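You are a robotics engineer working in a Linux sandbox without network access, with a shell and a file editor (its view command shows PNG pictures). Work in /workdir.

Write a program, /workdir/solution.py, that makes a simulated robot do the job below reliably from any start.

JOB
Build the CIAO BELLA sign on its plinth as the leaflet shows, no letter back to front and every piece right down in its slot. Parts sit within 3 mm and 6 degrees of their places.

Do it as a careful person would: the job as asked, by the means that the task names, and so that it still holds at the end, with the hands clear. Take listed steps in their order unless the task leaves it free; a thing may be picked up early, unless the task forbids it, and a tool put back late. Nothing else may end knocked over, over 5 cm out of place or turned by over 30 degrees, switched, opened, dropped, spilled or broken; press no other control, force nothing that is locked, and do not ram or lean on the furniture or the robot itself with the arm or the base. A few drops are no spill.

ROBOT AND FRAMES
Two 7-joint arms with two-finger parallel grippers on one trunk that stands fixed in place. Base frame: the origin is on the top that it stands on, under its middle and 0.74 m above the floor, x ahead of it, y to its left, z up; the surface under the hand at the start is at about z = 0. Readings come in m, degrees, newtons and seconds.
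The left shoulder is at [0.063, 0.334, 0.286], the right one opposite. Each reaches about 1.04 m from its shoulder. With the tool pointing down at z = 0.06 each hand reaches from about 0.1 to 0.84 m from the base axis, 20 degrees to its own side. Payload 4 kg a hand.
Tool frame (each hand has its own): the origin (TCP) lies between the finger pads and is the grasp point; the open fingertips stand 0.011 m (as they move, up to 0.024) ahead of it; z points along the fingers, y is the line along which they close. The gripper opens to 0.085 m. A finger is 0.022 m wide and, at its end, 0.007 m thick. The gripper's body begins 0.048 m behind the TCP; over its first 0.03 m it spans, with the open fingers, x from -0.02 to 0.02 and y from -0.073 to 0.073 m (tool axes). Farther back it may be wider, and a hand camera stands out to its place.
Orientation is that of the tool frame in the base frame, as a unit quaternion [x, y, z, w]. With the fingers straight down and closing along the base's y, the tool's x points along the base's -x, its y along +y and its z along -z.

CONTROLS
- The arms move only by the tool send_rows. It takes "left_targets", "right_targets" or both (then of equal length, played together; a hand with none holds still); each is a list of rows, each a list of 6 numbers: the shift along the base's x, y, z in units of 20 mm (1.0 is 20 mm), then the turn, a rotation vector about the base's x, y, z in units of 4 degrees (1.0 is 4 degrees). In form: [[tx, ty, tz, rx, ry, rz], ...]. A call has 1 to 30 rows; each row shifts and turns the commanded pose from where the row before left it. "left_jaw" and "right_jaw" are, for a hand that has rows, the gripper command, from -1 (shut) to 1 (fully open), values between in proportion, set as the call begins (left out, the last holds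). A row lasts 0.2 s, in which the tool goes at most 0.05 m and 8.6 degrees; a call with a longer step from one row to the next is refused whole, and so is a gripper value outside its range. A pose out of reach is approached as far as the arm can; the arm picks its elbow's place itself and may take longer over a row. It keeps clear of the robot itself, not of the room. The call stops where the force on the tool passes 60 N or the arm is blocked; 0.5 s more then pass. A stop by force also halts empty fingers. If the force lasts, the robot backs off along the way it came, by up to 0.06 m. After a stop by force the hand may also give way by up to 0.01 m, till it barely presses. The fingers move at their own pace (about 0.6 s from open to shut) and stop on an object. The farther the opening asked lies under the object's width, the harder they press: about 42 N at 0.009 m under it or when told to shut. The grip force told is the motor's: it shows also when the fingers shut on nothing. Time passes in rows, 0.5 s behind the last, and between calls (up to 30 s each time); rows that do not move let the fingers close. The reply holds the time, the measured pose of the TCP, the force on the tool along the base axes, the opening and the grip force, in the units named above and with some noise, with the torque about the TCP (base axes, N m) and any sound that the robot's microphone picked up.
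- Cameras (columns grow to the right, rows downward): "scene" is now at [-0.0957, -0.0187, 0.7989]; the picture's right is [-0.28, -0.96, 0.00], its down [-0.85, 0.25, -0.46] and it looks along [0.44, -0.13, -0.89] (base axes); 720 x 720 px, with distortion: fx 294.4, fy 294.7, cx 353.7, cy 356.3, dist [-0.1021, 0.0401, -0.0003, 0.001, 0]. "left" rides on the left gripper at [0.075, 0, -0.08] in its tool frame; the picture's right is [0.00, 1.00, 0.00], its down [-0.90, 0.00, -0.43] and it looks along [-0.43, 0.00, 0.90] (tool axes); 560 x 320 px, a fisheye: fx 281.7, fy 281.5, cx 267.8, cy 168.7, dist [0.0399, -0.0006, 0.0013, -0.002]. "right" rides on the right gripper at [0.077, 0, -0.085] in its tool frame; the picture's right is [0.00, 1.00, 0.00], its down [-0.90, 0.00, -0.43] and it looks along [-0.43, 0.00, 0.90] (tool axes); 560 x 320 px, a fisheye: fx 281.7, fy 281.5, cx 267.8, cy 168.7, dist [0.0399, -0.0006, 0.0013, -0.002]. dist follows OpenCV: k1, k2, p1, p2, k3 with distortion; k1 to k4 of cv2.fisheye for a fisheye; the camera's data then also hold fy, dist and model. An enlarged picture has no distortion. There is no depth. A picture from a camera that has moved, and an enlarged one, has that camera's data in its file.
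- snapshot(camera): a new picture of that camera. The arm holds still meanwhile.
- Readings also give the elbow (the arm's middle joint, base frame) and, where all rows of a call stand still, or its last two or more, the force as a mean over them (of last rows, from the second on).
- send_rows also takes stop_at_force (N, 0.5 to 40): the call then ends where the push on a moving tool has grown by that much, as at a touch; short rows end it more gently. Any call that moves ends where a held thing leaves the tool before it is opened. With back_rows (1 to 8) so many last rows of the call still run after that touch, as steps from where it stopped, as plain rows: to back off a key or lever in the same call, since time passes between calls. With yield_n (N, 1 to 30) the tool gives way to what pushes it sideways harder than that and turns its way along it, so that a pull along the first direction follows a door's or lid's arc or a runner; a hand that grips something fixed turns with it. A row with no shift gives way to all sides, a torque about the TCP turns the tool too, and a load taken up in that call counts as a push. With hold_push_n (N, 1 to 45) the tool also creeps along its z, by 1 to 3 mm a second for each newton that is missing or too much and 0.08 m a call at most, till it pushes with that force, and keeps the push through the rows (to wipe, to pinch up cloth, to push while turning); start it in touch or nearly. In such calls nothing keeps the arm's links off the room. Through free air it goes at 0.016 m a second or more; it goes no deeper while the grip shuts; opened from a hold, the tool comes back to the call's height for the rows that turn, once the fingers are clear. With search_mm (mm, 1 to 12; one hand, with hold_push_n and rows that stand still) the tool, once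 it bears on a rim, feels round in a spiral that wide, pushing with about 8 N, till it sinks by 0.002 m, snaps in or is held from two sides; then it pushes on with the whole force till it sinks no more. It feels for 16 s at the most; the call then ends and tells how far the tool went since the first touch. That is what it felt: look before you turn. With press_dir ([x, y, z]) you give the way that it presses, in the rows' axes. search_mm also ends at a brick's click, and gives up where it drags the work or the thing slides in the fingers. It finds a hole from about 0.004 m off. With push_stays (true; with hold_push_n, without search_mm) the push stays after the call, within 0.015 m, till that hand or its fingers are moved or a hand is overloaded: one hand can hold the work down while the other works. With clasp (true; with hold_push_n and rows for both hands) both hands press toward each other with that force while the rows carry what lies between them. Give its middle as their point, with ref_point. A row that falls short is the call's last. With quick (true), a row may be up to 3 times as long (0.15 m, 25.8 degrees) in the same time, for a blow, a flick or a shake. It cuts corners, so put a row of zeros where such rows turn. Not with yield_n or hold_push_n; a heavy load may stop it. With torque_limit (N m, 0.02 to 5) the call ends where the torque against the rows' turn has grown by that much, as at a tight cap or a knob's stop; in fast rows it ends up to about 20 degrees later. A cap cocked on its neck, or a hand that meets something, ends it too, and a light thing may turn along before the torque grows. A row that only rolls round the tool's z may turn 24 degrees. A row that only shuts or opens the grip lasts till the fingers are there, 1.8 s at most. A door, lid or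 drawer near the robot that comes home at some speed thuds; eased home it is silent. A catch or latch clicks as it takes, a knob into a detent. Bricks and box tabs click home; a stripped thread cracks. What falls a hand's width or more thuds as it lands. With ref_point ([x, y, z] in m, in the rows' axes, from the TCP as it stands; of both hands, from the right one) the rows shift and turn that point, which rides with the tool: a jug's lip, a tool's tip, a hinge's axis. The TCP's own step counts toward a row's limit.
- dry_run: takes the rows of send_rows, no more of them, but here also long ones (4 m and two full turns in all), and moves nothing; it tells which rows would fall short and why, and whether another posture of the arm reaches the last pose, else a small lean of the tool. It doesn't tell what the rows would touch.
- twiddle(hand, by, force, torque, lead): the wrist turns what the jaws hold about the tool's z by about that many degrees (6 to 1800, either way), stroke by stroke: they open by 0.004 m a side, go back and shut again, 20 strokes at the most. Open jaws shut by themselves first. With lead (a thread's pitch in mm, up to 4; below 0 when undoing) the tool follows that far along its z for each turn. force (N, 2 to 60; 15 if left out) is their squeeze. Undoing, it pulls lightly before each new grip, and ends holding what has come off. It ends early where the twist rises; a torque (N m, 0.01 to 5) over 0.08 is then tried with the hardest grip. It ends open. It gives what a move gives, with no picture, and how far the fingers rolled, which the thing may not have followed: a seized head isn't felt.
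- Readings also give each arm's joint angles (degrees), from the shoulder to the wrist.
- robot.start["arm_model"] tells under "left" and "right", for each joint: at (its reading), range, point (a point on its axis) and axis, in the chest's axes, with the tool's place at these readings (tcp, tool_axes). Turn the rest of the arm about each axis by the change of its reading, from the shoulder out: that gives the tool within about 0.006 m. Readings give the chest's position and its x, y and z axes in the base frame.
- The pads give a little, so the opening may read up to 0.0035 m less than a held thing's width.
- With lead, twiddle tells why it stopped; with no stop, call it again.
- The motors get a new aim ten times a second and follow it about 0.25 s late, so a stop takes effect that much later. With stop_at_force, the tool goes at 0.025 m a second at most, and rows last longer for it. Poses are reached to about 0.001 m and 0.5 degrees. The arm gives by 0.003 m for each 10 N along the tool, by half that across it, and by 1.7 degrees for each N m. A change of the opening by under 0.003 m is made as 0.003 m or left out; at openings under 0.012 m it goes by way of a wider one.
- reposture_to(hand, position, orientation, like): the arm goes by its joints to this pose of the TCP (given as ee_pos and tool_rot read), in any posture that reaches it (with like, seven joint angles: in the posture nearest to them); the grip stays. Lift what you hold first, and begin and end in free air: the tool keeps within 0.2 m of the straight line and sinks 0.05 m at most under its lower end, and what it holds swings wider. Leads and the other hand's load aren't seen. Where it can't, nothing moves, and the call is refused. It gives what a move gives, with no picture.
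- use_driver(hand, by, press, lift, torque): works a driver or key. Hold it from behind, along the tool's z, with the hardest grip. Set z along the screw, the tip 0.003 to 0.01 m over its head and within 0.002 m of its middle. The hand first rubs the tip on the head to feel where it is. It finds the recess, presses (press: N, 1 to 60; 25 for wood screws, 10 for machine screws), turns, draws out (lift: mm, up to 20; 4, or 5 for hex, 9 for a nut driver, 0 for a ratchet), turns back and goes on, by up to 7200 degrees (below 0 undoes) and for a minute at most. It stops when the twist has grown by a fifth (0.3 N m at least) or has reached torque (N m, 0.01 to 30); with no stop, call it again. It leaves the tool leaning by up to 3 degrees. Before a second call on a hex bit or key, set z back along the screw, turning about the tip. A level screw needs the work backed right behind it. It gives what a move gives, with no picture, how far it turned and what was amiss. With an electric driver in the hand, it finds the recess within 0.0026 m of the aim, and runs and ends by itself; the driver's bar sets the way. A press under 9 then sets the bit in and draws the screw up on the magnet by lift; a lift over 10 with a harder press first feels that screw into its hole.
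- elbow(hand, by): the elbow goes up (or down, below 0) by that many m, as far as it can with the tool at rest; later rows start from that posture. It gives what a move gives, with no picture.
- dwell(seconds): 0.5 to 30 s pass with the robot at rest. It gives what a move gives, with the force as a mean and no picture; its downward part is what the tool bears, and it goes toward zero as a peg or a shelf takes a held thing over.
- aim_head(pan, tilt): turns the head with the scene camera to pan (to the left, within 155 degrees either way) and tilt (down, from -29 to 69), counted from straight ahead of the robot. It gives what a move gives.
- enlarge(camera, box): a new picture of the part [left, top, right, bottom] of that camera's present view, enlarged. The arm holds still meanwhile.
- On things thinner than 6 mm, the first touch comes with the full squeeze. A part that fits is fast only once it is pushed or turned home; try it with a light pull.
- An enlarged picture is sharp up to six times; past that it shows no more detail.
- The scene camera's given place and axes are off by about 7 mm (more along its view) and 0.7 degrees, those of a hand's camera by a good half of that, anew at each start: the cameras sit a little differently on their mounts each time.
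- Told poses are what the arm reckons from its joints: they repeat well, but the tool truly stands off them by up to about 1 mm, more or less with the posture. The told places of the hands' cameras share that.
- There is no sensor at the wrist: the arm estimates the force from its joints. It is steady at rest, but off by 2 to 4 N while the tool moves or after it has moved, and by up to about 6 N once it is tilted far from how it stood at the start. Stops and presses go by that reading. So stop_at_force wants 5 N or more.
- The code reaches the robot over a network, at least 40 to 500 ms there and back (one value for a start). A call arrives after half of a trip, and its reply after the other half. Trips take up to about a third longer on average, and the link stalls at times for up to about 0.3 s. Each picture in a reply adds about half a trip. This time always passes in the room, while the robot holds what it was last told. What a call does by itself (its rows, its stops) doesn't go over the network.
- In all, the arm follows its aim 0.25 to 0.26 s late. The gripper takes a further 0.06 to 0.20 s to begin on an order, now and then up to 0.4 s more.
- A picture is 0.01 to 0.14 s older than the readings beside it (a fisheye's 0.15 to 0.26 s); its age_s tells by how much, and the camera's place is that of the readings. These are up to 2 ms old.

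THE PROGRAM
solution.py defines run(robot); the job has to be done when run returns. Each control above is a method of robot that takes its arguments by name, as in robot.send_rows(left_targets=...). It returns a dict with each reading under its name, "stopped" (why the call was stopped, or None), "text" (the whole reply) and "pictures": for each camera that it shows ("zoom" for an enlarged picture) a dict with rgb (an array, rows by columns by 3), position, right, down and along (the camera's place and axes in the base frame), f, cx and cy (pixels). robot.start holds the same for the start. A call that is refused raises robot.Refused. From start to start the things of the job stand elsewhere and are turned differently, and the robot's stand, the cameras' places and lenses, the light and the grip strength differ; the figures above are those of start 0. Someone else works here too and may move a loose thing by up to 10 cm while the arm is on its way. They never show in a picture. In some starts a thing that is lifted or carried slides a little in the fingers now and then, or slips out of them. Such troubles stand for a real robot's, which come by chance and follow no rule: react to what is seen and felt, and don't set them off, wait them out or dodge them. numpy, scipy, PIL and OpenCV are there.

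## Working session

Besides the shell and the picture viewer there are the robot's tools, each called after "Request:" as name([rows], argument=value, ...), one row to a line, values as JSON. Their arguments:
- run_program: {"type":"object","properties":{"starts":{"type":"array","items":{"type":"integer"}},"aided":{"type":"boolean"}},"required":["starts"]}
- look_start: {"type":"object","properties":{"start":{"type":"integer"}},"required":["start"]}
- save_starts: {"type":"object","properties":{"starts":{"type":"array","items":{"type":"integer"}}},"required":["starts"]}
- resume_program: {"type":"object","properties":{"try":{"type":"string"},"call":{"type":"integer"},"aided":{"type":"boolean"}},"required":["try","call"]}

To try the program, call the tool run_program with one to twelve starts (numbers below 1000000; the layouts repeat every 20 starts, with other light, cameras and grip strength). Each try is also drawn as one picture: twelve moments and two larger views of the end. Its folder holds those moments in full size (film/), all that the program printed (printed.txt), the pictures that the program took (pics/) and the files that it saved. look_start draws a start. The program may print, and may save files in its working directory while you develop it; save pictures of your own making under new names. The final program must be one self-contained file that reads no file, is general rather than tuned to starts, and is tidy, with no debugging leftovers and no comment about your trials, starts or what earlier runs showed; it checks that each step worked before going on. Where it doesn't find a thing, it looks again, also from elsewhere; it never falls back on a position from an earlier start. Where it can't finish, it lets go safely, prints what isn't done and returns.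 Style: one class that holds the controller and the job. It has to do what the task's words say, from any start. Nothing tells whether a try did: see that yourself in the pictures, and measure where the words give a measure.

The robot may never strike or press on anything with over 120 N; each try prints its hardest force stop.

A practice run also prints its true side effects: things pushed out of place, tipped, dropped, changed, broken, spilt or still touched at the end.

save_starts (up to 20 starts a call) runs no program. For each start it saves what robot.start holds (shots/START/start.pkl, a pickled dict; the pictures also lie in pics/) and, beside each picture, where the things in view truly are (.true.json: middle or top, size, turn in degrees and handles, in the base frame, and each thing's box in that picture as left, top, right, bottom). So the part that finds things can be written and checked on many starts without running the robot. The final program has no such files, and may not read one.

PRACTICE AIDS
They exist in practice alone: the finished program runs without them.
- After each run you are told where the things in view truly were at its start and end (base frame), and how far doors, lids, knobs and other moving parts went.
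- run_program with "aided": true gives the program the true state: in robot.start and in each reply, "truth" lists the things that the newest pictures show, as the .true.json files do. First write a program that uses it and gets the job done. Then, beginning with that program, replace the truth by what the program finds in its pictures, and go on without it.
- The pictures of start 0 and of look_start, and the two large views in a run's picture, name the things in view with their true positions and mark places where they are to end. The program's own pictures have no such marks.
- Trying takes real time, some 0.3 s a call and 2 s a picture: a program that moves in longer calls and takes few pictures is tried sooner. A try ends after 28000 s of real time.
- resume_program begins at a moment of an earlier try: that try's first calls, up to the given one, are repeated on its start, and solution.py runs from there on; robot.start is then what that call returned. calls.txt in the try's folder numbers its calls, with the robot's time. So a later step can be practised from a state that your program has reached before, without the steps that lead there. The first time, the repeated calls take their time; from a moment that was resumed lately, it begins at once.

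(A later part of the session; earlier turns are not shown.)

Request:
run_program(starts=[89,97,98,99,101,102,106,111,200,204,208,216], aided=true)

```text
start 89: the program ran to its end; ended at 1103 s after 579 calls; force stops 0; side effects: none; picture: runs/027_start89/film.png
truly, at the start (base frame, m): pink b letter middle [0.315, -0.385, 0.046], turned -86.0 degrees; pink e letter middle [0.304, 0.219, 0.046], turned 88.0 degrees; pink l letter middle [0.385, -0.312, 0.046], turned -86.0 degrees; pink l letter middle [0.382, 0.284, 0.046], turned 88.0 degrees; pink a letter middle [0.394, -0.447, 0.046], turned -86.0 degrees; wooden lemon middle [0.518, -0.519, 0.036], turned -146.0 degrees; blue c letter middle [0.379, 0.216, 0.046], turned 88.0 degrees; blue i letter middle [0.31, -0.317, 0.046], turned -86.0 degrees; blue a letter middle [0.309, 0.355, 0.046], turned -92.0 degrees; blue o letter middle [0.307, 0.287, 0.046], turned -92.0 degrees; wooden lemon middle [0.114, 0.142, 0.036], turned -32.0 degrees; stepped sign plinth middle [0.308, -0.06, 0.046], turned -90.0 degrees; leaflet middle [0.574, -0.027, 0.133], turned -97.0 degrees; slotted letter holder middle [0.352, -0.382, 0.011], turned -86.0 degrees; slotted letter holder middle [0.344, 0.285, 0.011], turned -92.0 degrees
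truly, at the end (base frame, m): pink b letter middle [0.275, 0.056, 0.05], turned -89.0 degrees; pink e letter middle [0.275, -0.002, 0.05], turned -90.0 degrees; pink l letter middle [0.275, -0.06, 0.05], turned -90.0 degrees; pink l letter middle [0.275, -0.118, 0.05], turned -90.0 degrees; pink a letter middle [0.275, -0.176, 0.05], turned -90.0 degrees; wooden lemon middle [0.337, -0.205, 0.112], turned -90.0 degrees; blue c letter middle [0.337, 0.027, 0.116], turned -90.0 degrees; blue i letter middle [0.337, -0.031, 0.116], turned -90.0 degrees; blue a letter middle [0.337, -0.089, 0.116], turned -90.0 degrees; blue o letter middle [0.337, -0.147, 0.116], turned -90.0 degrees; wooden lemon middle [0.337, 0.085, 0.112], turned -90.0 degrees; slotted letter holder middle [0.352, -0.382, 0.011], turned -86.0 degrees
Setback: the pink B slipped out of the fingers.
Setback: the pink E slipped out of the fingers.
Setback: the pink L slipped out of the fingers.
Setback: the pink L slipped out of the fingers.
The sign is built.
real 2303 s, cpu 314 s

start 97: the program ran to its end; ended at 1098 s after 449 calls; force stops 0; side effects: none; picture: runs/027_start97/film.png
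truly, at the start (base frame, m): pink b letter middle [0.231, -0.329, 0.046], turned -98.0 degrees; pink e letter middle [0.229, 0.314, 0.046], turned 74.0 degrees; pink l letter middle [0.315, -0.272, 0.046], turned -98.0 degrees; pink l letter middle [0.32, 0.358, 0.046], turned 74.0 degrees; pink a letter middle [0.296, -0.407, 0.046], turned -98.0 degrees; wooden lemon middle [0.062, -0.147, 0.036], turned -26.0 degrees; blue c letter middle [0.301, 0.293, 0.046], turned 74.0 degrees; blue i letter middle [0.241, -0.261, 0.046], turned -98.0 degrees; blue a letter middle [0.266, 0.444, 0.046], turned -106.0 degrees; blue o letter middle [0.247, 0.379, 0.046], turned -106.0 degrees; wooden lemon middle [0.397, 0.067, 0.036], turned 91.0 degrees; leaflet middle [0.561, 0.075, 0.133], turned -96.0 degrees; stepped sign plinth middle [0.258, -0.01, 0.046], turned -90.0 degrees; slotted letter holder middle [0.268, -0.334, 0.011], turned -98.0 degrees
truly, at the end (base frame, m): pink b letter middle [0.225, 0.106, 0.05], turned -90.0 degrees; pink e letter middle [0.225, 0.048, 0.05], turned -90.0 degrees; pink l letter middle [0.225, -0.01, 0.05], turned -90.0 degrees; pink l letter middle [0.225, -0.068, 0.05], turned -90.0 degrees; pink a letter middle [0.225, -0.126, 0.05], turned -89.0 degrees; wooden lemon middle [0.287, -0.155, 0.112], turned 90.0 degrees; blue c letter middle [0.287, 0.077, 0.116], turned -90.0 degrees; blue i letter middle [0.287, 0.019, 0.116], turned -90.0 degrees; blue a letter middle [0.287, -0.039, 0.116], turned -90.0 degrees; blue o letter middle [0.287, -0.097, 0.116], turned -90.0 degrees; wooden lemon middle [0.287, 0.135, 0.112], turned 90.0 degrees; square green bottle middle [0.214, -0.885, 0.05], turned -70.0 degrees; slotted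 letter holder middle [0.283, 0.369, 0.011], turned -106.0 degrees; square yellow bottle middle [0.319, -0.885, 0.05], turned -82.0 degrees; slotted letter holder middle [0.267, -0.334, 0.011], turned -98.0 degrees
Setback: the pink L slipped out of the fingers.
Setback: the blue C slipped out of the fingers.
The sign is built.
real 2105 s, cpu 264 s

start 98: the program ran to its end; ended at 1082 s after 498 calls; force stops 0; side effects: none; picture: runs/027_start98/film.png
truly, at the start (base frame, m): pink b letter middle [0.217, -0.302, 0.046], turned -84.0 degrees; pink e letter middle [0.32, 0.295, 0.046], turned 79.0 degrees; pink l letter middle [0.285, -0.227, 0.046], turned -84.0 degrees; pink l letter middle [0.406, 0.348, 0.046], turned 79.0 degrees; pink a letter middle [0.298, -0.362, 0.046], turned -84.0 degrees; wooden lemon middle [0.428, -0.344, 0.036], turned 62.0 degrees; blue c letter middle [0.394, 0.281, 0.046], turned 79.0 degrees; blue i letter middle [0.21, -0.234, 0.046], turned -84.0 degrees; blue a letter middle [0.345, 0.429, 0.046], turned -101.0 degrees; blue o letter middle [0.333, 0.362, 0.046], turned -101.0 degrees; wooden lemon middle [0.17, 0.368, 0.036], turned -163.0 degrees; leaflet middle [0.632, -0.031, 0.133], turned -89.0 degrees; slotted letter holder middle [0.369, 0.355, 0.011], turned -101.0 degrees; stepped sign plinth middle [0.308, 0.04, 0.046], turned -90.0 degrees; slotted letter holder middle [0.254, -0.298, 0.011], turned -84.0 degrees
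truly, at the end (base frame, m): pink b letter middle [0.275, 0.156, 0.05], turned -90.0 degrees; pink e letter middle [0.275, 0.098, 0.05], turned -90.0 degrees; pink l letter middle [0.275, -0.018, 0.05], turned -90.0 degrees; pink l letter middle [0.275, 0.04, 0.05], turned -90.0 degrees; pink a letter middle [0.275, -0.076, 0.05], turned -90.0 degrees; wooden lemon middle [0.337, 0.185, 0.112], turned 90.0 degrees; blue c letter middle [0.337, 0.127, 0.116], turned -91.0 degrees; blue i letter middle [0.337, 0.069, 0.116], turned -90.0 degrees; blue a letter middle [0.337, 0.011, 0.116], turned -90.0 degrees; blue o letter middle [0.337, -0.047, 0.116], turned -90.0 degrees; wooden lemon middle [0.337, -0.105, 0.112], turned 90.0 degrees; square green bottle middle [0.264, -0.835, 0.05], turned -70.0 degrees; square yellow bottle middle [0.369, -0.835, 0.05], turned -82.0 degrees; square blue bottle middle [0.264, -0.925, 0.05], turned -102.0 degrees
Setback: the pink E slipped out of the fingers.
Setback: the pink L slipped out of the fingers.
Setback: the blue A slipped out of the fingers.
Setback: the blue O slipped out of the fingers.
The sign is built.
real 2136 s, cpu 257 s

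start 99: the program ran to its end; ended at 1078 s after 478 calls; force stops 0; side effects: none; picture: runs/027_start99/film.png
truly, at the start (base frame, m): pink b letter middle [0.289, -0.391, 0.046], turned -105.0 degrees; pink e letter middle [0.341, 0.224, 0.046], turned 72.0 degrees; pink l letter middle [0.379, -0.346, 0.046], turned -105.0 degrees; pink l letter middle [0.433, 0.267, 0.046], turned 72.0 degrees; pink a letter middle [0.343, -0.477, 0.046], turned -105.0 degrees; wooden lemon middle [0.183, -0.383, 0.036], turned 54.0 degrees; blue c letter middle [0.412, 0.202, 0.046], turned 72.0 degrees; blue i letter middle [0.307, -0.326, 0.046], turned -105.0 degrees; blue a letter middle [0.382, 0.354, 0.046], turned -108.0 degrees; blue o letter middle [0.361, 0.289, 0.046], turned -108.0 degrees; wooden lemon middle [0.216, 0.265, 0.036], turned -17.0 degrees; leaflet middle [0.563, -0.138, 0.133], turned -81.0 degrees; stepped sign plinth middle [0.308, -0.06, 0.046], turned -90.0 degrees; slotted letter holder middle [0.325, -0.401, 0.011], turned -105.0 degrees; slotted letter holder middle [0.397, 0.278, 0.011], turned -108.0 degrees
truly, at the end (base frame, m): pink b letter middle [0.275, 0.056, 0.05], turned -90.0 degrees; pink e letter middle [0.275, -0.002, 0.05], turned -90.0 degrees; pink l letter middle [0.275, -0.06, 0.05], turned -90.0 degrees; pink l letter middle [0.275, -0.118, 0.05], turned -90.0 degrees; pink a letter middle [0.275, -0.176, 0.05], turned -90.0 degrees; wooden lemon middle [0.337, -0.205, 0.112], turned -90.0 degrees; blue c letter middle [0.337, 0.027, 0.116], turned -90.0 degrees; blue i letter middle [0.337, -0.031, 0.116], turned -90.0 degrees; blue a letter middle [0.337, -0.089, 0.116], turned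 -90.0 degrees; blue o letter middle [0.337, -0.147, 0.116], turned -90.0 degrees; wooden lemon middle [0.337, 0.085, 0.112], turned -90.0 degrees; slotted letter holder middle [0.324, -0.401, 0.011], turned -105.0 degrees
Setback: the pink L slipped out of the fingers.
Setback: the pink A slipped out of the fingers.
Setback: the yellow lemon slipped out of the fingers.
Setback: the yellow lemon slipped out of the fingers.
The sign is built.
real 2277 s, cpu 363 s

start 101: the program ran to its end; ended at 1281 s after 596 calls; force stops 0; side effects: none; picture: runs/027_start101/film.png
truly, at the start (base frame, m): pink b letter middle [0.189, -0.354, 0.046], turned -101.0 degrees; pink e letter middle [0.201, 0.24, 0.046], turned 98.0 degrees; pink l letter middle [0.276, -0.301, 0.046], turned -101.0 degrees; pink l letter middle [0.266, 0.317, 0.046], turned 98.0 degrees; pink a letter middle [0.25, -0.434, 0.046], turned -101.0 degrees; wooden lemon middle [0.358, -0.447, 0.036], turned -147.0 degrees; blue c letter middle [0.275, 0.25, 0.046], turned 98.0 degrees; blue i letter middle [0.202, -0.287, 0.046], turned -101.0 degrees; blue a letter middle [0.183, 0.375, 0.046], turned -82.0 degrees; blue o letter middle [0.192, 0.307, 0.046], turned -82.0 degrees; wooden lemon middle [0.374, 0.28, 0.036], turned -108.0 degrees; leaflet middle [0.514, 0.052, 0.133], turned -89.0 degrees; stepped sign plinth middle [0.258, -0.01, 0.046], turned -90.0 degrees; slotted letter holder middle [0.229, 0.312, 0.011], turned -82.0 degrees; slotted letter holder middle [0.226, -0.361, 0.011], turned -101.0 degrees
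truly, at the end (base frame, m): pink b letter middle [0.225, 0.106, 0.05], turned -90.0 degrees; pink e letter middle [0.225, 0.048, 0.05], turned -89.0 degrees; pink l letter middle [0.225, -0.01, 0.05], turned -90.0 degrees; pink l letter middle [0.225, -0.068, 0.05], turned -89.0 degrees; pink a letter middle [0.225, -0.126, 0.05], turned -90.0 degrees; wooden lemon middle [0.287, -0.155, 0.112], turned 90.0 degrees; blue c letter middle [0.287, 0.077, 0.116], turned -90.0 degrees; blue i letter middle [0.287, 0.019, 0.116], turned -90.0 degrees; blue a letter middle [0.287, -0.039, 0.116], turned -90.0 degrees; blue o letter middle [0.287, -0.097, 0.116], turned -90.0 degrees; wooden lemon middle [0.287, 0.135, 0.112], turned 91.0 degrees; square green bottle middle [0.214, -0.885, 0.05], turned -70.0 degrees; slotted letter holder middle [0.226, -0.361, 0.011], turned -101.0 degrees; square yellow bottle middle [0.319, -0.885, 0.05], turned -82.0 degrees
Setback: the pink B slipped out of the fingers.
Setback: the pink E slipped out of the fingers.
Setback: the pink L slipped out of the fingers.
Setback: the pink L slipped out of the fingers.
The sign is built.
real 2561 s, cpu 346 s

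start 102: the program ran to its end; ended at 1405 s after 572 calls; force stops 0; side effects: none; picture: runs/027_start102/film.png
truly, at the start (base frame, m): pink b letter middle [0.347, -0.437, 0.046], turned -75.0 degrees; pink e letter middle [0.284, 0.256, 0.046], turned 70.0 degrees; pink l letter middle [0.403, -0.352, 0.046], turned -75.0 degrees; pink l letter middle [0.378, 0.294, 0.046], turned 70.0 degrees; pink a letter middle [0.437, -0.483, 0.046], turned -75.0 degrees; wooden lemon middle [0.186, -0.192, 0.036], turned 100.0 degrees; blue c letter middle [0.355, 0.23, 0.046], turned 70.0 degrees; blue i letter middle [0.33, -0.371, 0.046], turned -75.0 degrees; blue a letter middle [0.331, 0.384, 0.046], turned -110.0 degrees; blue o letter middle [0.308, 0.32, 0.046], turned -110.0 degrees; wooden lemon middle [0.217, 0.329, 0.036], turned -26.0 degrees; leaflet middle [0.605, 0.04, 0.133], turned -78.0 degrees; slotted letter holder middle [0.383, -0.427, 0.011], turned -75.0 degrees; stepped sign plinth middle [0.308, -0.06, 0.046], turned -90.0 degrees; slotted letter holder middle [0.343, 0.307, 0.011], turned -110.0 degrees
truly, at the end (base frame, m): pink b letter middle [0.275, 0.056, 0.05], turned -90.0 degrees; pink e letter middle [0.275, -0.002, 0.05], turned -90.0 degrees; pink l letter middle [0.275, -0.06, 0.05], turned -90.0 degrees; pink l letter middle [0.275, -0.118, 0.05], turned -90.0 degrees; pink a letter middle [0.275, -0.176, 0.05], turned -90.0 degrees; wooden lemon middle [0.337, 0.085, 0.112], turned 90.0 degrees; blue c letter middle [0.337, 0.027, 0.116], turned -90.0 degrees; blue i letter middle [0.337, -0.031, 0.116], turned -90.0 degrees; blue a letter middle [0.337, -0.089, 0.116], turned -90.0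 degrees; blue o letter middle [0.337, -0.147, 0.116], turned -90.0 degrees; wooden lemon middle [0.337, -0.205, 0.112], turned 90.0 degrees; slotted letter holder middle [0.383, -0.427, 0.011], turned -75.0 degrees
Setback: the pink E slipped out of the fingers.
Setback: the pink L slipped out of the fingers.
Setback: the blue A slipped out of the fingers.
Setback: the yellow lemon slipped out of the fingers.
Setback: the yellow lemon is not where it was.
Setback: the yellow lemon slipped out of the fingers.
The sign is built.
real 2652 s, cpu 384 s

start 106: the program ran to its end; ended at 1479 s after 616 calls; force stops 0; side effects: none; picture: runs/027_start106/film.png
truly, at the start (base frame, m): pink b letter middle [0.26, -0.571, 0.046], turned -74.0 degrees; pink e letter middle [0.275, 0.091, 0.046], turned 75.0 degrees; pink l letter middle [0.314, -0.485, 0.046], turned -74.0 degrees; pink l letter middle [0.365, 0.137, 0.046], turned 75.0 degrees; pink a letter middle [0.351, -0.616, 0.046], turned -74.0 degrees; wooden lemon middle [0.082, -0.421, 0.036], turned -169.0 degrees; blue c letter middle [0.347, 0.071, 0.046], turned 75.0 degrees; blue i letter middle [0.242, -0.505, 0.046], turned -74.0 degrees; blue a letter middle [0.311, 0.222, 0.046], turned -105.0 degrees; blue o letter middle [0.293, 0.156, 0.046], turned -105.0 degrees; wooden lemon middle [0.068, 0.175, 0.036], turned -20.0 degrees; leaflet middle [0.571, -0.157, 0.133], turned -85.0 degrees; slotted letter holder middle [0.296, -0.561, 0.011], turned -74.0 degrees; slotted letter holder middle [0.329, 0.147, 0.011], turned -105.0 degrees; stepped sign plinth middle [0.258, -0.21, 0.046], turned -90.0 degrees
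truly, at the end (base frame, m): pink b letter middle [0.225, -0.094, 0.05], turned -90.0 degrees; pink e letter middle [0.225, -0.152, 0.05], turned -90.0 degrees; pink l letter middle [0.225, -0.268, 0.05], turned -91.0 degrees; pink l letter middle [0.225, -0.21, 0.05], turned -90.0 degrees; pink a letter middle [0.225, -0.326, 0.05], turned -90.0 degrees; wooden lemon middle [0.419, -0.34, 0.009], turned 179.0 degrees; blue c letter middle [0.287, -0.123, 0.116], turned -90.0 degrees; blue i letter middle [0.287, -0.181, 0.116], turned -90.0 degrees; blue a letter middle [0.287, -0.239, 0.116], turned -90.0 degrees; blue o letter middle [0.287, -0.297, 0.116], turned -90.0 degrees; wooden lemon middle [0.287, -0.065, 0.112], turned 90.0 degrees; slotted letter holder middle [0.297, -0.561, 0.011], turned -74.0 degrees
Setback: the pink E slipped out of the fingers.
Setback: the pink L slipped out of the fingers.
Setback: the yellow lemon slipped out of the fingers.
Setback: the yellow lemon slipped out of the fingers.
Setback: the yellow lemon slipped out of the fingers.
Setback: the yellow lemon is not where it was.
Setback: the yellow lemon is not where it was.
Setback: the yellow lemon is not where it was.
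Setback: the yellow lemon is not where it was.
Not done: the yellow lemon in slot 6 of the high step.
real 2935 s, cpu 562 s

start 111: the program ran to its end; ended at 1368 s after 602 calls; force stops 0; side effects: none; picture: runs/027_start111/film.png
truly, at the start (base frame, m): pink b letter middle [0.301, -0.293, 0.046], turned -88.0 degrees; pink e letter middle [0.209, 0.309, 0.046], turned 113.0 degrees; pink l letter middle [0.374, -0.223, 0.046], turned -88.0 degrees; pink l letter middle [0.252, 0.401, 0.046], turned 113.0 degrees; pink a letter middle [0.377, -0.359, 0.046], turned -88.0 degrees; wooden lemon middle [0.443, -0.074, 0.036], turned -26.0 degrees; blue c letter middle [0.278, 0.338, 0.046], turned 113.0 degrees; blue i letter middle [0.299, -0.225, 0.046], turned -88.0 degrees; blue a letter middle [0.156, 0.434, 0.046], turned -67.0 degrees; blue o letter middle [0.183, 0.372, 0.046], turned -67.0 degrees; wooden lemon middle [0.171, 0.101, 0.036], turned -168.0 degrees; stepped sign plinth middle [0.308, 0.04, 0.046], turned -90.0 degrees; leaflet middle [0.617, -0.015, 0.133], turned -89.0 degrees; slotted letter holder middle [0.338, -0.292, 0.011], turned -88.0 degrees; slotted letter holder middle [0.217, 0.386, 0.011], turned -67.0 degrees
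truly, at the end (base frame, m): pink b letter middle [0.275, 0.156, 0.05], turned -90.0 degrees; pink e letter middle [0.275, 0.098, 0.05], turned -90.0 degrees; pink l letter middle [0.275, 0.04, 0.05], turned -90.0 degrees; pink l letter middle [0.275, -0.018, 0.05], turned -90.0 degrees; pink a letter middle [0.275, -0.076, 0.05], turned -90.0 degrees; wooden lemon middle [0.337, 0.185, 0.112], turned 90.0 degrees; blue c letter middle [0.337, 0.127, 0.116], turned -90.0 degrees; blue i letter middle [0.337, 0.069, 0.116], turned -90.0 degrees; blue a letter middle [0.337, 0.011, 0.116], turned 90.0 degrees; blue o letter middle [0.337, -0.047, 0.116], turned -90.0 degrees; wooden lemon middle [0.337, -0.105, 0.112], turned 90.0 degrees; square green bottle middle [0.264, -0.835, 0.05], turned -70.0 degrees; slotted letter holder middle [0.215, 0.386, 0.011], turned -67.0 degrees; square yellow bottle middle [0.369, -0.835, 0.05], turned -82.0 degrees; square blue bottle middle [0.264, -0.925, 0.05], turned -102.0 degrees
Setback: the pink B slipped out of the fingers.
Setback: the blue I slipped out of the fingers.
Setback: the blue A slipped out of the fingers.
Setback: the blue A slipped out of the fingers.
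Setback: the blue A slipped out of the fingers.
Setback: the yellow lemon slipped out of the fingers.
Setback: the yellow lemon slipped out of the fingers.
The sign is built.
real 2791 s, cpu 462 s

start 200: the program ran to its end; ended at 851 s after 435 calls; force stops 0; side effects: none; picture: runs/027_start200/film.png
truly, at the start (base frame, m): pink b letter middle [0.184, -0.52, 0.046], turned -64.0 degrees; pink e letter middle [0.317, 0.147, 0.046], turned 65.0 degrees; pink l letter middle [0.222, -0.426, 0.046], turned -64.0 degrees; pink l letter middle [0.413, 0.177, 0.046], turned 65.0 degrees; pink a letter middle [0.281, -0.548, 0.046], turned -64.0 degrees; wooden lemon middle [0.387, -0.432, 0.036], turned -114.0 degrees; blue c letter middle [0.385, 0.116, 0.046], turned 65.0 degrees; blue i letter middle [0.154, -0.459, 0.046], turned -64.0 degrees; blue a letter middle [0.374, 0.27, 0.046], turned -115.0 degrees; blue o letter middle [0.345, 0.209, 0.046], turned -115.0 degrees; wooden lemon middle [0.201, 0.208, 0.036], turned -50.0 degrees; square green bottle middle [0.264, -1.035, 0.05], turned -70.0 degrees; leaflet middle [0.593, -0.232, 0.133], turned -102.0 degrees; stepped sign plinth middle [0.308, -0.16, 0.046], turned -90.0 degrees; square yellow bottle middle [0.369, -1.035, 0.05], turned -82.0 degrees; slotted letter holder middle [0.218, -0.504, 0.011], turned -64.0 degrees
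truly, at the end (base frame, m): pink b letter middle [0.275, -0.044, 0.05], turned -89.0 degrees; pink e letter middle [0.275, -0.102, 0.05], turned -90.0 degrees; pink l letter middle [0.275, -0.218, 0.05], turned -90.0 degrees; pink l letter middle [0.275, -0.16, 0.05], turned -90.0 degrees; pink a letter middle [0.275, -0.276, 0.05], turned -90.0 degrees; wooden lemon middle [0.337, -0.305, 0.112], turned 90.0 degrees; blue c letter middle [0.337, -0.073, 0.116], turned -90.0 degrees; blue i letter middle [0.337, -0.131, 0.116], turned -91.0 degrees; blue a letter middle [0.337, -0.189, 0.116], turned -90.0 degrees; blue o letter middle [0.337, -0.247, 0.116], turned -90.0 degrees; wooden lemon middle [0.337, -0.015, 0.112], turned 90.0 degrees; slotted letter holder middle [0.218, -0.503, 0.011], turned -64.0 degrees
Setback: the pink E is not where it was.
Setback: the pink A is not where it was.
The sign is built.
real 1908 s, cpu 271 s

start 204: the program ran to its end; ended at 990 s after 538 calls; force stops 0; side effects: none; picture: runs/027_start204/film.png
truly, at the start (base frame, m): pink b letter middle [0.18, -0.373, 0.046], turned -94.0 degrees; pink e letter middle [0.151, 0.198, 0.046], turned 80.0 degrees; pink l letter middle [0.26, -0.311, 0.046], turned -94.0 degrees; pink l letter middle [0.237, 0.252, 0.046], turned 80.0 degrees; pink a letter middle [0.25, -0.446, 0.046], turned -94.0 degrees; wooden lemon middle [0.407, -0.526, 0.036], turned -102.0 degrees; blue c letter middle [0.224, 0.185, 0.046], turned 80.0 degrees; blue i letter middle [0.185, -0.305, 0.046], turned -94.0 degrees; blue a letter middle [0.175, 0.332, 0.046], turned -100.0 degrees; blue o letter middle [0.163, 0.265, 0.046], turned -100.0 degrees;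 wooden lemon middle [0.388, 0.354, 0.036], turned 156.0 degrees; leaflet middle [0.552, -0.043, 0.133], turned -99.0 degrees; stepped sign plinth middle [0.258, -0.06, 0.046], turned -90.0 degrees; slotted letter holder middle [0.217, -0.376, 0.011], turned -94.0 degrees
truly, at the end (base frame, m): pink b letter middle [0.225, 0.056, 0.05], turned -90.0 degrees; pink e letter middle [0.225, -0.002, 0.05], turned -90.0 degrees; pink l letter middle [0.225, -0.06, 0.05], turned -90.0 degrees; pink l letter middle [0.225, -0.118, 0.05], turned -91.0 degrees; pink a letter middle [0.226, -0.176, 0.05], turned -90.0 degrees; wooden lemon middle [0.287, -0.205, 0.112], turned 90.0 degrees; blue c letter middle [0.287, 0.027, 0.116], turned -89.0 degrees; blue i letter middle [0.287, -0.031, 0.116], turned -90.0 degrees; blue a letter middle [0.288, -0.089, 0.116], turned -90.0 degrees; blue o letter middle [0.288, -0.147, 0.116], turned -90.0 degrees; wooden lemon middle [0.287, 0.085, 0.112], turned -90.0 degrees; slotted letter holder middle [0.217, -0.376, 0.011], turned -94.0 degrees; square green bottle middle [0.214, -0.935, 0.05], turned -70.0 degrees
Setback: the pink L is not where it was.
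Setback: the pink L is not where it was.
Setback: the pink A is not where it was.
The sign is built.
real 2118 s, cpu 256 s

start 208: the program ran to its end; ended at 833 s after 379 calls; force stops 0; side effects: none; picture: runs/027_start208/film.png
truly, at the start (base frame, m): pink b letter middle [0.158, -0.113, 0.046], turned -66.0 degrees; pink e letter middle [0.29, 0.496, 0.046], turned 79.0 degrees; pink l letter middle [0.199, -0.02, 0.046], turned -66.0 degrees; pink l letter middle [0.376, 0.549, 0.046], turned 79.0 degrees; pink a letter middle [0.255, -0.145, 0.046], turned -66.0 degrees; wooden lemon middle [0.359, 0.014, 0.036], turned -132.0 degrees; blue c letter middle [0.363, 0.482, 0.046], turned 79.0 degrees; blue i letter middle [0.131, -0.051, 0.046], turned -66.0 degrees; blue a letter middle [0.315, 0.629, 0.046], turned -101.0 degrees; blue o letter middle [0.302, 0.562, 0.046], turned -101.0 degrees; wooden lemon middle [0.345, 0.774, 0.036], turned 108.0 degrees; slotted letter holder middle [0.339, 0.555, 0.011], turned -101.0 degrees; stepped sign plinth middle [0.308, 0.24, 0.046], turned -90.0 degrees; leaflet middle [0.602, 0.223, 0.133], turned -94.0 degrees; slotted letter holder middle [0.193, -0.098, 0.011], turned -66.0 degrees
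truly, at the end (base frame, m): pink b letter middle [0.275, 0.356, 0.05], turned -90.0 degrees; pink e letter middle [0.275, 0.298, 0.05], turned -90.0 degrees; pink l letter middle [0.275, 0.24, 0.05], turned -90.0 degrees; pink l letter middle [0.275, 0.182, 0.05], turned -90.0 degrees; pink a letter middle [0.275, 0.124, 0.05], turned -90.0 degrees; wooden lemon middle [0.337, 0.095, 0.112], turned -90.0 degrees; blue c letter middle [0.337, 0.327, 0.116], turned -89.0 degrees; blue i letter middle [0.337, 0.269, 0.116], turned -91.0 degrees; blue a letter middle [0.337, 0.211, 0.116], turned -90.0 degrees; blue o letter middle [0.337, 0.153, 0.116], turned -90.0 degrees; wooden lemon middle [0.337, 0.385, 0.112], turned -90.0 degrees; square green bottle middle [0.264, -0.635, 0.05], turned -70.0 degrees; square blue bottle middle [0.264, -0.725, 0.05], turned -102.0 degrees; square yellow bottle middle [0.369, -0.635, 0.05], turned -82.0 degrees; square pink bottle middle [0.369, -0.725, 0.05], turned -87.0 degrees; slotted letter holder middle [0.339, 0.555, 0.011], turned -100.0 degrees
Setback: the blue A is not where it was.
Setback: the yellow lemon is not where it was.
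The sign is built.
real 1654 s, cpu 204 s

start 216: the program ran to its end; ended at 882 s after 447 calls; force stops 0; side effects: none; picture: runs/027_start216/film.png
truly, at the start (base frame, m): pink b letter middle [0.241, -0.137, 0.046], turned -81.0 degrees; pink e letter middle [0.175, 0.505, 0.046], turned 114.0 degrees; pink l letter middle [0.304, -0.058, 0.046], turned -81.0 degrees; pink l letter middle [0.216, 0.598, 0.046], turned 114.0 degrees; pink a letter middle [0.326, -0.192, 0.046], turned -81.0 degrees; wooden lemon middle [0.416, -0.042, 0.036], turned 84.0 degrees; blue c letter middle [0.244, 0.536, 0.046], turned 114.0 degrees; blue i letter middle [0.23, -0.07, 0.046], turned -81.0 degrees; blue a letter middle [0.119, 0.629, 0.046], turned -66.0 degrees; blue o letter middle [0.147, 0.567, 0.046], turned -66.0 degrees; wooden lemon middle [0.336, 0.6, 0.036], turned 151.0 degrees; leaflet middle [0.502, 0.237, 0.133], turned -91.0 degrees; stepped sign plinth middle [0.308, 0.24, 0.046], turned -90.0 degrees; slotted letter holder middle [0.278, -0.131, 0.011], turned -81.0 degrees; slotted letter holder middle [0.182, 0.583, 0.011], turned -66.0 degrees
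truly, at the end (base frame, m): pink b letter middle [0.275, 0.356, 0.05], turned -90.0 degrees; pink e letter middle [0.275, 0.298, 0.05], turned -90.0 degrees; pink l letter middle [0.275, 0.24, 0.05], turned -90.0 degrees; pink l letter middle [0.275, 0.182, 0.05], turned -90.0 degrees; pink a letter middle [0.275, 0.124, 0.05], turned -91.0 degrees; wooden lemon middle [0.337, 0.095, 0.112], turned 89.0 degrees; blue c letter middle [0.337, 0.327, 0.116], turned -90.0 degrees; blue i letter middle [0.337, 0.269, 0.116], turned -89.0 degrees; blue a letter middle [0.337, 0.211, 0.116], turned -90.0 degrees; blue o letter middle [0.337, 0.153, 0.116], turned -90.0 degrees; wooden lemon middle [0.338, 0.385, 0.112], turned -90.0 degrees; square green bottle middle [0.264, -0.635, 0.05], turned -70.0 degrees; square blue bottle middle [0.264, -0.725, 0.05], turned -102.0 degrees; slotted letter holder middle [0.181, 0.583, 0.011], turned -66.0 degrees; square yellow bottle middle [0.369, -0.635, 0.05], turned -82.0 degrees; square pink bottle middle [0.369, -0.725, 0.05], turned -87.0 degrees
Setback: the pink E is not where it was.
Setback: the blue A is not where it was.
Setback: the yellow lemon slipped out of the fingers.
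Setback: the yellow lemon sits amiss in the fingers.
The sign is built.
real 2007 s, cpu 281 s
```

```bash
cd /workdir; awk '/DROP yellow/{f=1} f' runs/027_start106/log.txt | grep -v "survey\|reposture.*True\|  check\|  follow" | cut -c1-190 | head -120
```

```text
[405 864s] DROP yellow lemon (191.8 39.0 155.0 h19.9 l0.1)
[407 867s]   forget yellow lemon (210.7 17.7 161.8 h-3.0 l0.3) d0.07 s0.87
[407 867s] Setback: the yellow lemon slipped out of the fingers.
[413 877s] TRUTH wooden lemon [0.193, 0.039, 0.036] -160.0
[414 877s]   rec upright scene 414 [0.222 0.046 0.03 ] yellow lemon h20 l0 d0.19
[414 877s]   rec fallen scene 414 [0.222 0.046 0.03 ] yellow lemon h20 l0 d0.20 | yellow lemon h16 l52 d0.38 | yellow lemon h-153 l103 d0.41
[414 877s]   rec leaning scene 414 [0.222 0.046 0.03 ] yellow lemon h-3 l66 d0.38 | yellow lemon h16 l8 d0.43 | yellow lemon h24 l41 d0.47
[414 877s]   + scene 1 yellow lemon (193.3 39.1 16.0 h20.3 l0.1) d0.19 s0.87  riv yellow lemon 0.38 yellow lemon 0.38
[419 914s] APPROACH True yellow lemon (193.3 39.1 16.0 h20.3 l0.1) d0.19 s0.87 right lean 0 w16 cost 0.9 ('high', 0) [ 70.  26.  -1. 113.   0.  41. 130.]
[420 914s]   loose yellow lemon (192.3 39.0 16.1 h20.2 l0.0) d0.07 s0.80 moved [-0.9  0.2  0.1]
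[428 927s]   held d0.20 slid [ 1.6  0.8 -5.2] [ 0.1  0.1 -0.1] in slot (1.9 1.8 90.2 h-0.4 l0.2) plinth moved [-0.1 -1.1  0.6] agree [0.83 0.85]
[431 933s]   held d0.19 slid [-0.2  0.7  0.5] [ 0.2 -0.  -0. ] in slot (0.0 -0.2 46.0 h0.2 l0.3) plinth moved [ 0.1 -0.  -0.2] agree [0.85 0.85]
[444 968s] APPROACH True yellow lemon (83.7 -423.5 16.5 h11.1 l0.1) d0.12 s0.94 right lean 45 w50 cost 6.5 (420.0 -350.0 16.0 h180.0 l0.0) [-63.  40.  21. 129. -11.  59.  15.]
[445 968s]   loose yellow lemon (81.9 -423.2 16.1 h12.6 l0.1) d0.27 s0.93 moved [-1.7  0.6 -0.4]
[449 977s] DROP yellow lemon (82.2 -423.5 112.3 h12.6 l0.3)
[451 980s]   forget yellow lemon (82.2 -423.4 111.9 h12.6 l0.3) d0.27 s0.93
[451 980s] Setback: the yellow lemon slipped out of the fingers.
[458 986s] TRUTH wooden lemon [0.175, -0.425, 0.009] -54.0
[459 986s]   rec upright scene 459 [ 0.185 -0.388  0.03 ] yellow lemon h47 l0 d0.56 | yellow lemon h8 l0 d0.75 | yellow lemon h83 l0 d0.75
[459 986s]   rec fallen scene 459 [ 0.185 -0.388  0.03 ] yellow lemon h126 l91 d0.26 | yellow lemon h79 l51 d0.51 | yellow lemon h62 l87 d0.52
[459 986s]   rec leaning scene 459 [ 0.185 -0.388  0.03 ] yellow lemon h-55 l93 d0.27 | yellow lemon h122 l87 d0.41 | yellow lemon h122 l87 d0.49
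[459 986s] ADOPT scene 1 yellow lemon (157.8 -436.3 9.6 h126.3 l90.9) d0.26 s0.60  riv yellow lemon 0.41 yellow lemon 0.49
[459 986s] plans 3 cpu 25 yellow lemon (157.8 -436.3 9.6 h126.3 l90.9) d0.26 s0.60
[464 1035s] APPROACH True yellow lemon (157.8 -436.3 9.6 h126.3 l90.9) d0.26 s0.60 left lean 36 w50 cost 16.0 (405.9 -374.5 9.0 h150.0 l90.0) [ 69.  70.  -1.  36. -37.  68.  88.]
[465 1035s]   loose yellow lemon (158.7 -436.5 9.0 h126.1 l90.6) d0.19 s0.97 moved [-0.7 -0.6  0.6]
[473 1047s]   held d0.20 slid [-0.1 -2.6  1.6] [ 0.7 -0.4  0. ] 
[477 1056s]   held d0.19 slid [-0.  -0.9  0.3] [-0.3 -0.5 -0. ] 
[480 1061s]   held d0.19 slid [-0.1  0.6  0. ] [ 0.5 -0.1 -0.1] 
[483 1066s]   held d0.19 slid [ 0.3 -0.   0.1] [0.3 0.1 0.1] 
[490 1087s] plans 3 cpu 4 yellow lemon (406.9 -375.5 9.0 h150.0 l90.0) d0.19 s0.80
[494 1107s] APPROACH True yellow lemon (406.9 -375.5 9.0 h150.0 l90.0) d0.19 s0.80 left lean 45 w50 cost 8.2 (420.0 -310.0 16.0 h0.0 l0.0) [ 47.  70.  -2.  43. -48.  61.  95.]
[495 1107s]   loose yellow lemon (406.8 -375.2 8.6 h150.5 l89.8) d0.12 s0.97 moved [ 0.3 -0.4  0.3]
[501 1116s] stop: stopped in row 24 (left hand): the held thing left the tool; the commanded pose is now the measured one
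[501 1122s]   forget yellow lemon (417.4 -318.0 111.2 h-17.9 l14.4) d0.12 s0.97
[501 1122s] Setback: the yellow lemon slipped out of the fingers.
[509 1136s] TRUTH wooden lemon [0.379, -0.345, 0.009] 108.0
[510 1136s]   rec upright scene 510 [ 0.382 -0.334  0.03 ] yellow lemon h151 l0 d0.69 | yellow lemon h28 l0 d0.69 | yellow lemon h110 l0 d0.71
[510 1136s]   rec fallen scene 510 [ 0.382 -0.334  0.03 ] yellow lemon h108 l90 d0.17 | yellow lemon h61 l51 d0.58 | yellow lemon h104 l90 d0.61
[510 1136s]   rec leaning scene 510 [ 0.382 -0.334  0.03 ] yellow lemon h108 l92 d0.22 | yellow lemon h-72 l92 d0.22 | yellow lemon h-160 l143 d0.54
[510 1136s] ADOPT scene 1 yellow lemon? (397.4 -338.6 8.8 h107.9 l89.9) d0.17 s0.41  riv yellow lemon 0.54 yellow lemon 0.56
[512 1136s] inspect [ 0.374 -0.346  0.012]
[515 1158s]   rec upright right 515 [ 0.37  -0.347  0.009] yellow lemon h2 l0 d0.59 | yellow lemon h47 l0 d0.73
[515 1158s]   rec fallen right 515 [ 0.37  -0.347  0.009] yellow lemon h108 l91 d0.14 | yellow lemon h-160 l104 d0.52 | yellow lemon h8 l88 d0.62
[515 1158s] ADOPT right 2 yellow lemon (398.2 -338.9 7.8 h108.0 l90.9) d0.15 s0.98  riv yellow lemon 0.59 yellow lemon 0.67
[515 1158s] plans 3 cpu 5 yellow lemon (398.2 -338.9 7.8 h108.0 l90.9) d0.15 s0.98
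[518 1179s] APPROACH True yellow lemon (398.2 -338.9 7.8 h108.0 l90.9) d0.15 s0.98 right lean 1 w24 cost 10.8 (420.0 -241.7 9.0 h180.0 l90.0) [-17.  28. -21. 122.  17.  32.   3.]
[519 1179s]   forget yellow lemon (398.2 -340.2 7.7 h107.6 l91.0) d0.38 s0.52
[521 1179s]   rec upright right 521 [ 0.362 -0.339  0.03 ] yellow lemon h15 l0 d1.17
[521 1179s]   rec fallen right 521 [ 0.362 -0.339  0.03 ] yellow lemon h108 l90 d0.40
[521 1179s]   rec leaning right 521 [ 0.362 -0.339  0.03 ] yellow lemon h107 l78 d0.59 | yellow lemon h-67 l74 d0.60 | yellow lemon h-44 l111 d0.82
[521 1179s] ADOPT right 1 yellow lemon? (398.5 -339.8 7.5 h108.1 l90.0) d0.40 s0.51  riv yellow lemon 0.82 yellow lemon 0.82
[521 1179s]   forget yellow lemon (398.2 -340.2 7.7 h107.6 l91.0) d0.38 s0.52
[521 1179s]   loose yellow lemon (398.2 -340.2 7.7 h107.6 l91.0) d0.38 s0.52 moved [-1.3  0.   0.4]
[521 1179s] Setback: the yellow lemon is not where it was.
[528 1199s] TRUTH
[530 1199s] inspect [ 0.375 -0.347  0.011]
[533 1210s]   rec upright right 533 [ 0.372 -0.349  0.007] yellow lemon h20 l0 d0.64 | yellow lemon h57 l0 d0.76 | yellow lemon h152 l0 d0.76
[533 1210s]   rec fallen right 533 [ 0.372 -0.349  0.007] yellow lemon h108 l90 d0.14 | yellow lemon h-161 l101 d0.56 | yellow lemon h-1 l88 d0.60
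[533 1210s] ADOPT right 2 yellow lemon (398.4 -339.7 8.1 h108.0 l90.7) d0.23 s0.98  riv yellow lemon 0.71 yellow lemon 0.72
[533 1210s] plans 3 cpu 5 yellow lemon (398.4 -339.7 8.1 h108.0 l90.7) d0.23 s0.98
[537 1238s] APPROACH True yellow lemon (398.4 -339.7 8.1 h108.0 l90.7) d0.23 s0.98 right lean 1 w24 cost 10.7 (420.0 -241.7 9.0 h180.0 l90.0) [ -2.  26.  -1. 121.  -1.  32.  20.]
[538 1238s]   forget yellow lemon (398.3 -339.9 8.0 h107.8 l91.1) d0.42 s0.52
[540 1238s]   rec upright right 540 [ 0.363 -0.338  0.03 ] yellow lemon h15 l0 d0.80
[540 1238s]   rec fallen right 540 [ 0.363 -0.338  0.03 ] yellow lemon h109 l89 d0.52
[540 1238s]   rec leaning right 540 [ 0.363 -0.338  0.03 ] yellow lemon h107 l78 d0.60 | yellow lemon h-68 l80 d0.66 | yellow lemon h-38 l123 d0.84
[540 1238s] ADOPT right 1 yellow lemon? (401.1 -337.6 9.9 h109.3 l89.2) d0.52 s0.53  riv yellow lemon 0.80 yellow lemon 0.84
[540 1238s]   forget yellow lemon (398.3 -339.9 8.0 h107.8 l91.1) d0.42 s0.52
[540 1238s]   loose yellow lemon (398.3 -339.9 8.0 h107.8 l91.1) d0.42 s0.52 moved [-0.1  0.1  0.2]
[540 1238s] Setback: the yellow lemon is not where it was.
[548 1259s] TRUTH
[550 1259s] inspect [ 0.378 -0.346  0.013]
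[553 1271s]   rec upright right 553 [ 0.374 -0.347  0.01 ] yellow lemon h174 l0 d0.69 | yellow lemon h25 l0 d0.77 | yellow lemon h123 l0 d0.82
[553 1271s]   rec fallen right 553 [ 0.374 -0.347  0.01 ] yellow lemon h108 l90 d0.14 | yellow lemon h-3 l52 d0.61 | yellow lemon h155 l52 d0.62
[553 1271s] ADOPT right 2 yellow lemon (398.2 -339.2 7.6 h108.2 l90.5) d0.25 s0.96  riv yellow lemon 0.74 yellow lemon 0.76
[553 1271s] plans 3 cpu 6 yellow lemon (398.2 -339.2 7.6 h108.2 l90.5) d0.25 s0.96
[556 1298s] APPROACH True yellow lemon (398.2 -339.2 7.6 h108.2 l90.5) d0.25 s0.96 right lean 1 w50 cost 11.1 (420.0 -241.7 9.0 h180.0 l90.0) [-10.  26. -10. 124.   7.  30.  14.]
[557 1298s]   forget yellow lemon (398.3 -340.1 7.6 h107.6 l90.8) d0.36 s0.52
[559 1298s]   rec fallen right 559 [ 0.361 -0.34   0.03 ] yellow lemon h108 l90 d0.38
[559 1298s]   rec leaning right 559 [ 0.361 -0.34   0.03 ] yellow lemon h108 l74 d0.59 | yellow lemon h-135 l159 d0.72
[559 1298s] ADOPT right 1 yellow lemon? (398.6 -340.0 7.7 h108.0 l90.3) d0.38 s0.50  riv yellow lemon 0.72
[559 1298s]   forget yellow lemon (398.3 -340.1 7.6 h107.6 l90.8) d0.36 s0.52
[559 1298s]   loose yellow lemon (398.3 -340.1 7.6 h107.6 l90.8) d0.36 s0.52 moved [-0.9  0.   0.2]
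[559 1298s] Setback: the yellow lemon is not where it was.
[566 1317s] TRUTH
[568 1317s] inspect [ 0.375 -0.348  0.011]
[571 1330s]   rec upright right 571 [ 0.372 -0.349  0.008] yellow lemon h17 l0 d0.91
[571 1330s]   rec fallen right 571 [ 0.372 -0.349  0.008] yellow lemon h107 l90 d0.37
[571 1330s]   rec leaning right 571 [ 0.372 -0.349  0.008] yellow lemon h107 l91 d0.42 | yellow lemon h-108 l138 d0.76 | yellow lemon h168 l32 d0.78
[572 1330s]   rec upright right 572 [ 0.355 -0.33   0.03 ] yellow lemon h11 l0 d0.88
[572 1330s]   rec fallen right 572 [ 0.355 -0.33   0.03 ] yellow lemon h108 l91 d0.32
[572 1330s]   rec leaning right 572 [ 0.355 -0.33   0.03 ] yellow lemon h108 l91 d0.37 | yellow lemon h108 l77 d0.63
[572 1330s] ADOPT right 1 yellow lemon? (399.3 -339.0 8.7 h107.6 l90.6) d0.32 s0.54  riv yellow lemon 0.88
[572 1330s] inspect [ 0.375 -0.347  0.011]
[575 1363s]   rec upright right 575 [ 0.372 -0.348  0.008] yellow lemon h117 l0 d0.76 | yellow lemon h50 l0 d0.76 | yellow lemon h-7 l0 d0.86
[575 1363s]   rec fallen right 575 [ 0.372 -0.348  0.008] yellow lemon h108 l91 d0.22 | yellow lemon h3 l90 d0.64 | yellow lemon h108 l90 d0.69
[575 1363s]   rec leaning right 575 [ 0.372 -0.348  0.008] yellow lemon h108 l91 d0.26 | yellow lemon h-72 l91 d0.26 | yellow lemon h97 l74 d0.51
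[575 1363s] ADOPT right 2 yellow lemon (399.0 -339.7 8.4 h-72.2 l90.9) d0.27 s0.90  riv yellow lemon 0.63 yellow lemon 0.90
[575 1363s] plans 3 cpu 4 yellow lemon (399.0 -339.7 8.4 h-72.2 l90.9) d0.27 s0.90
[578 1391s] APPROACH True yellow lemon (399.0 -339.7 8.4 h-72.2 l90.9) d0.27 s0.90 right lean 1 w24 cost 10.6 (420.0 -241.7 9.0 h0.0 l90.0) [ -8.  26.  -9. 122.   8.  32.  11.]
[579 1391s]   forget yellow lemon (398.3 -340.0 8.1 h-71.6 l91.2) d0.41 s0.52
[581 1391s]   rec upright right 581 [ 0.362 -0.339  0.03 ] yellow lemon h15 l0 d1.06
[581 1391s]   rec fallen right 581 [ 0.362 -0.339  0.03 ] yellow lemon h108 l90 d0.45
[581 1391s]   rec leaning right 581 [ 0.362 -0.339  0.03 ] yellow lemon h106 l74 d0.60 | yellow lemon h-141 l161 d0.81 | yellow lemon h-42 l115 d0.84
[581 1391s] ADOPT right 1 yellow lemon? (398.4 -340.0 7.3 h108.4 l89.9) d0.45 s0.51  riv yellow lemon 0.81 yellow lemon 0.84
[581 1391s]   forget yellow lemon (398.3 -340.0 8.1 h-71.6 l91.2) d0.41 s0.52
[581 1391s]   loose yellow lemon (398.3 -340.0 8.1 h-71.6 l91.2) d0.41 s0.52 moved [ 0.1 -0.3  0.8]
[581 1391s] Setback: the yellow lemon is not where it was.
[588 1409s] TRUTH
[590 1409s] inspect [ 0.375 -0.348  0.01 ]
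[593 1421s]   rec upright right 593 [ 0.372 -0.349  0.007] yellow lemon h6 l0 d0.63 | yellow lemon h45 l0 d0.71
[593 1421s]   rec fallen right 593 [ 0.372 -0.349  0.007] yellow lemon h108 l91 d0.13 | yellow lemon h-159 l102 d0.52 | yellow lemon h11 l88 d0.63
[593 1421s] ADOPT right 2 yellow lemon (398.0 -340.0 8.1 h108.0 l91.0) d0.24 s0.98  riv yellow lemon 0.71 yellow lemon 0.74
[593 1421s] plans 3 cpu 5 yellow lemon (398.0 -340.0 8.1 h108.0 l91.0) d0.24 s0.98
[596 1444s] APPROACH True yellow lemon (398.0 -340.0 8.1 h108.0 l91.0) d0.24 s0.98 right lean 1 w50 cost 11.1 (420.0 -321.7 9.0 h180.0 l90.0) [-16.  26. -17. 125.  13.  30.   7.]
[597 1444s]   loose yellow lemon (398.3 -340.2 7.8 h107.3 l91.6) d0.31 s0.53 moved [-0.2  0.3 -0.2]
[606 1459s]   held d0.33 slid [-1.   0.6  2.1] [0.7 0.7 0.7] 
[610 1467s]   held d0.36 slid [-0.3 -0.6 -0.5] [ 0.   0.2 -0. ] 
[616 1478s] Not done: the yellow lemon in slot 6 of the high step.
[616 1478s] real 2935 s, cpu 562 s
```

```bash
cd /workdir; cat dev/v.py; cat dev/t15.py; python dev/v.py runs/027_start106 515 519 538 597
```

```text
# v.py RUNDIR n1 n2 ... : overlays of the dumps with those numbers (or call=N: first dumps after that call)
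from off import *
import glob,re
d=sys.argv[1]; ims=[]; fs=sorted(glob.glob(d+'/dbg/*.pkl'))
def after(c):
    i=[k for k,f in enumerate(fs) if 'look' in f and int(re.search(r'look(\d+)',f).group(1))<=c][-1]
    return fs[i+1] if i+1<len(fs) and 'look' not in fs[i+1] else fs[i]
for a in sys.argv[2:]:
    f=after(int(a)); b,m=load(f)
    for v in getattr(m,'views',None) or [m.view]:
        th=[m.piece,b.plinth] if hasattr(m,'piece') else b.pieces+[b.plinth]
        ims.append(cv2.resize(overlay(b,v,th,'%s %s'%(v.camera,v.call)),(640,640)))
mont(ims,'pics/a.png',min(len(ims),3 if len(ims)>4 else 2),1 if len(ims)<=4 else .85)
# doubt picture: overlay + misfit masks for dumps
from off import *
ims=[]
for f in sys.argv[1:]:
    b,m=load(f); p=m.piece
    for v in m.views:
        part=b.window(v,middle_of(p),p.colour,.7*MM,p); sh=silhouette(p.model,part.into@p.pose,part,part.size)
        im=np.dstack([(1-part.open)*128,part.colour*255,(part.open-part.colour).clip(0,1)*255*grown(sh,8)]).astype(np.uint8)
        cs,_=cv2.findContours(sh,cv2.RETR_LIST,cv2.CHAIN_APPROX_NONE); cv2.drawContours(im,cs,-1,(255,0,255),1)
        ims+=[cv2.resize(overlay(b,v,[p],'%.2f %.2f ag %.2f'%(*b.misfit(v,p),b.agreement(v,p))),(480,480)),cv2.resize(im,(480,480),interpolation=cv2.INTER_NEAREST)]
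mont(ims,'pics/a.png',4,1)
```

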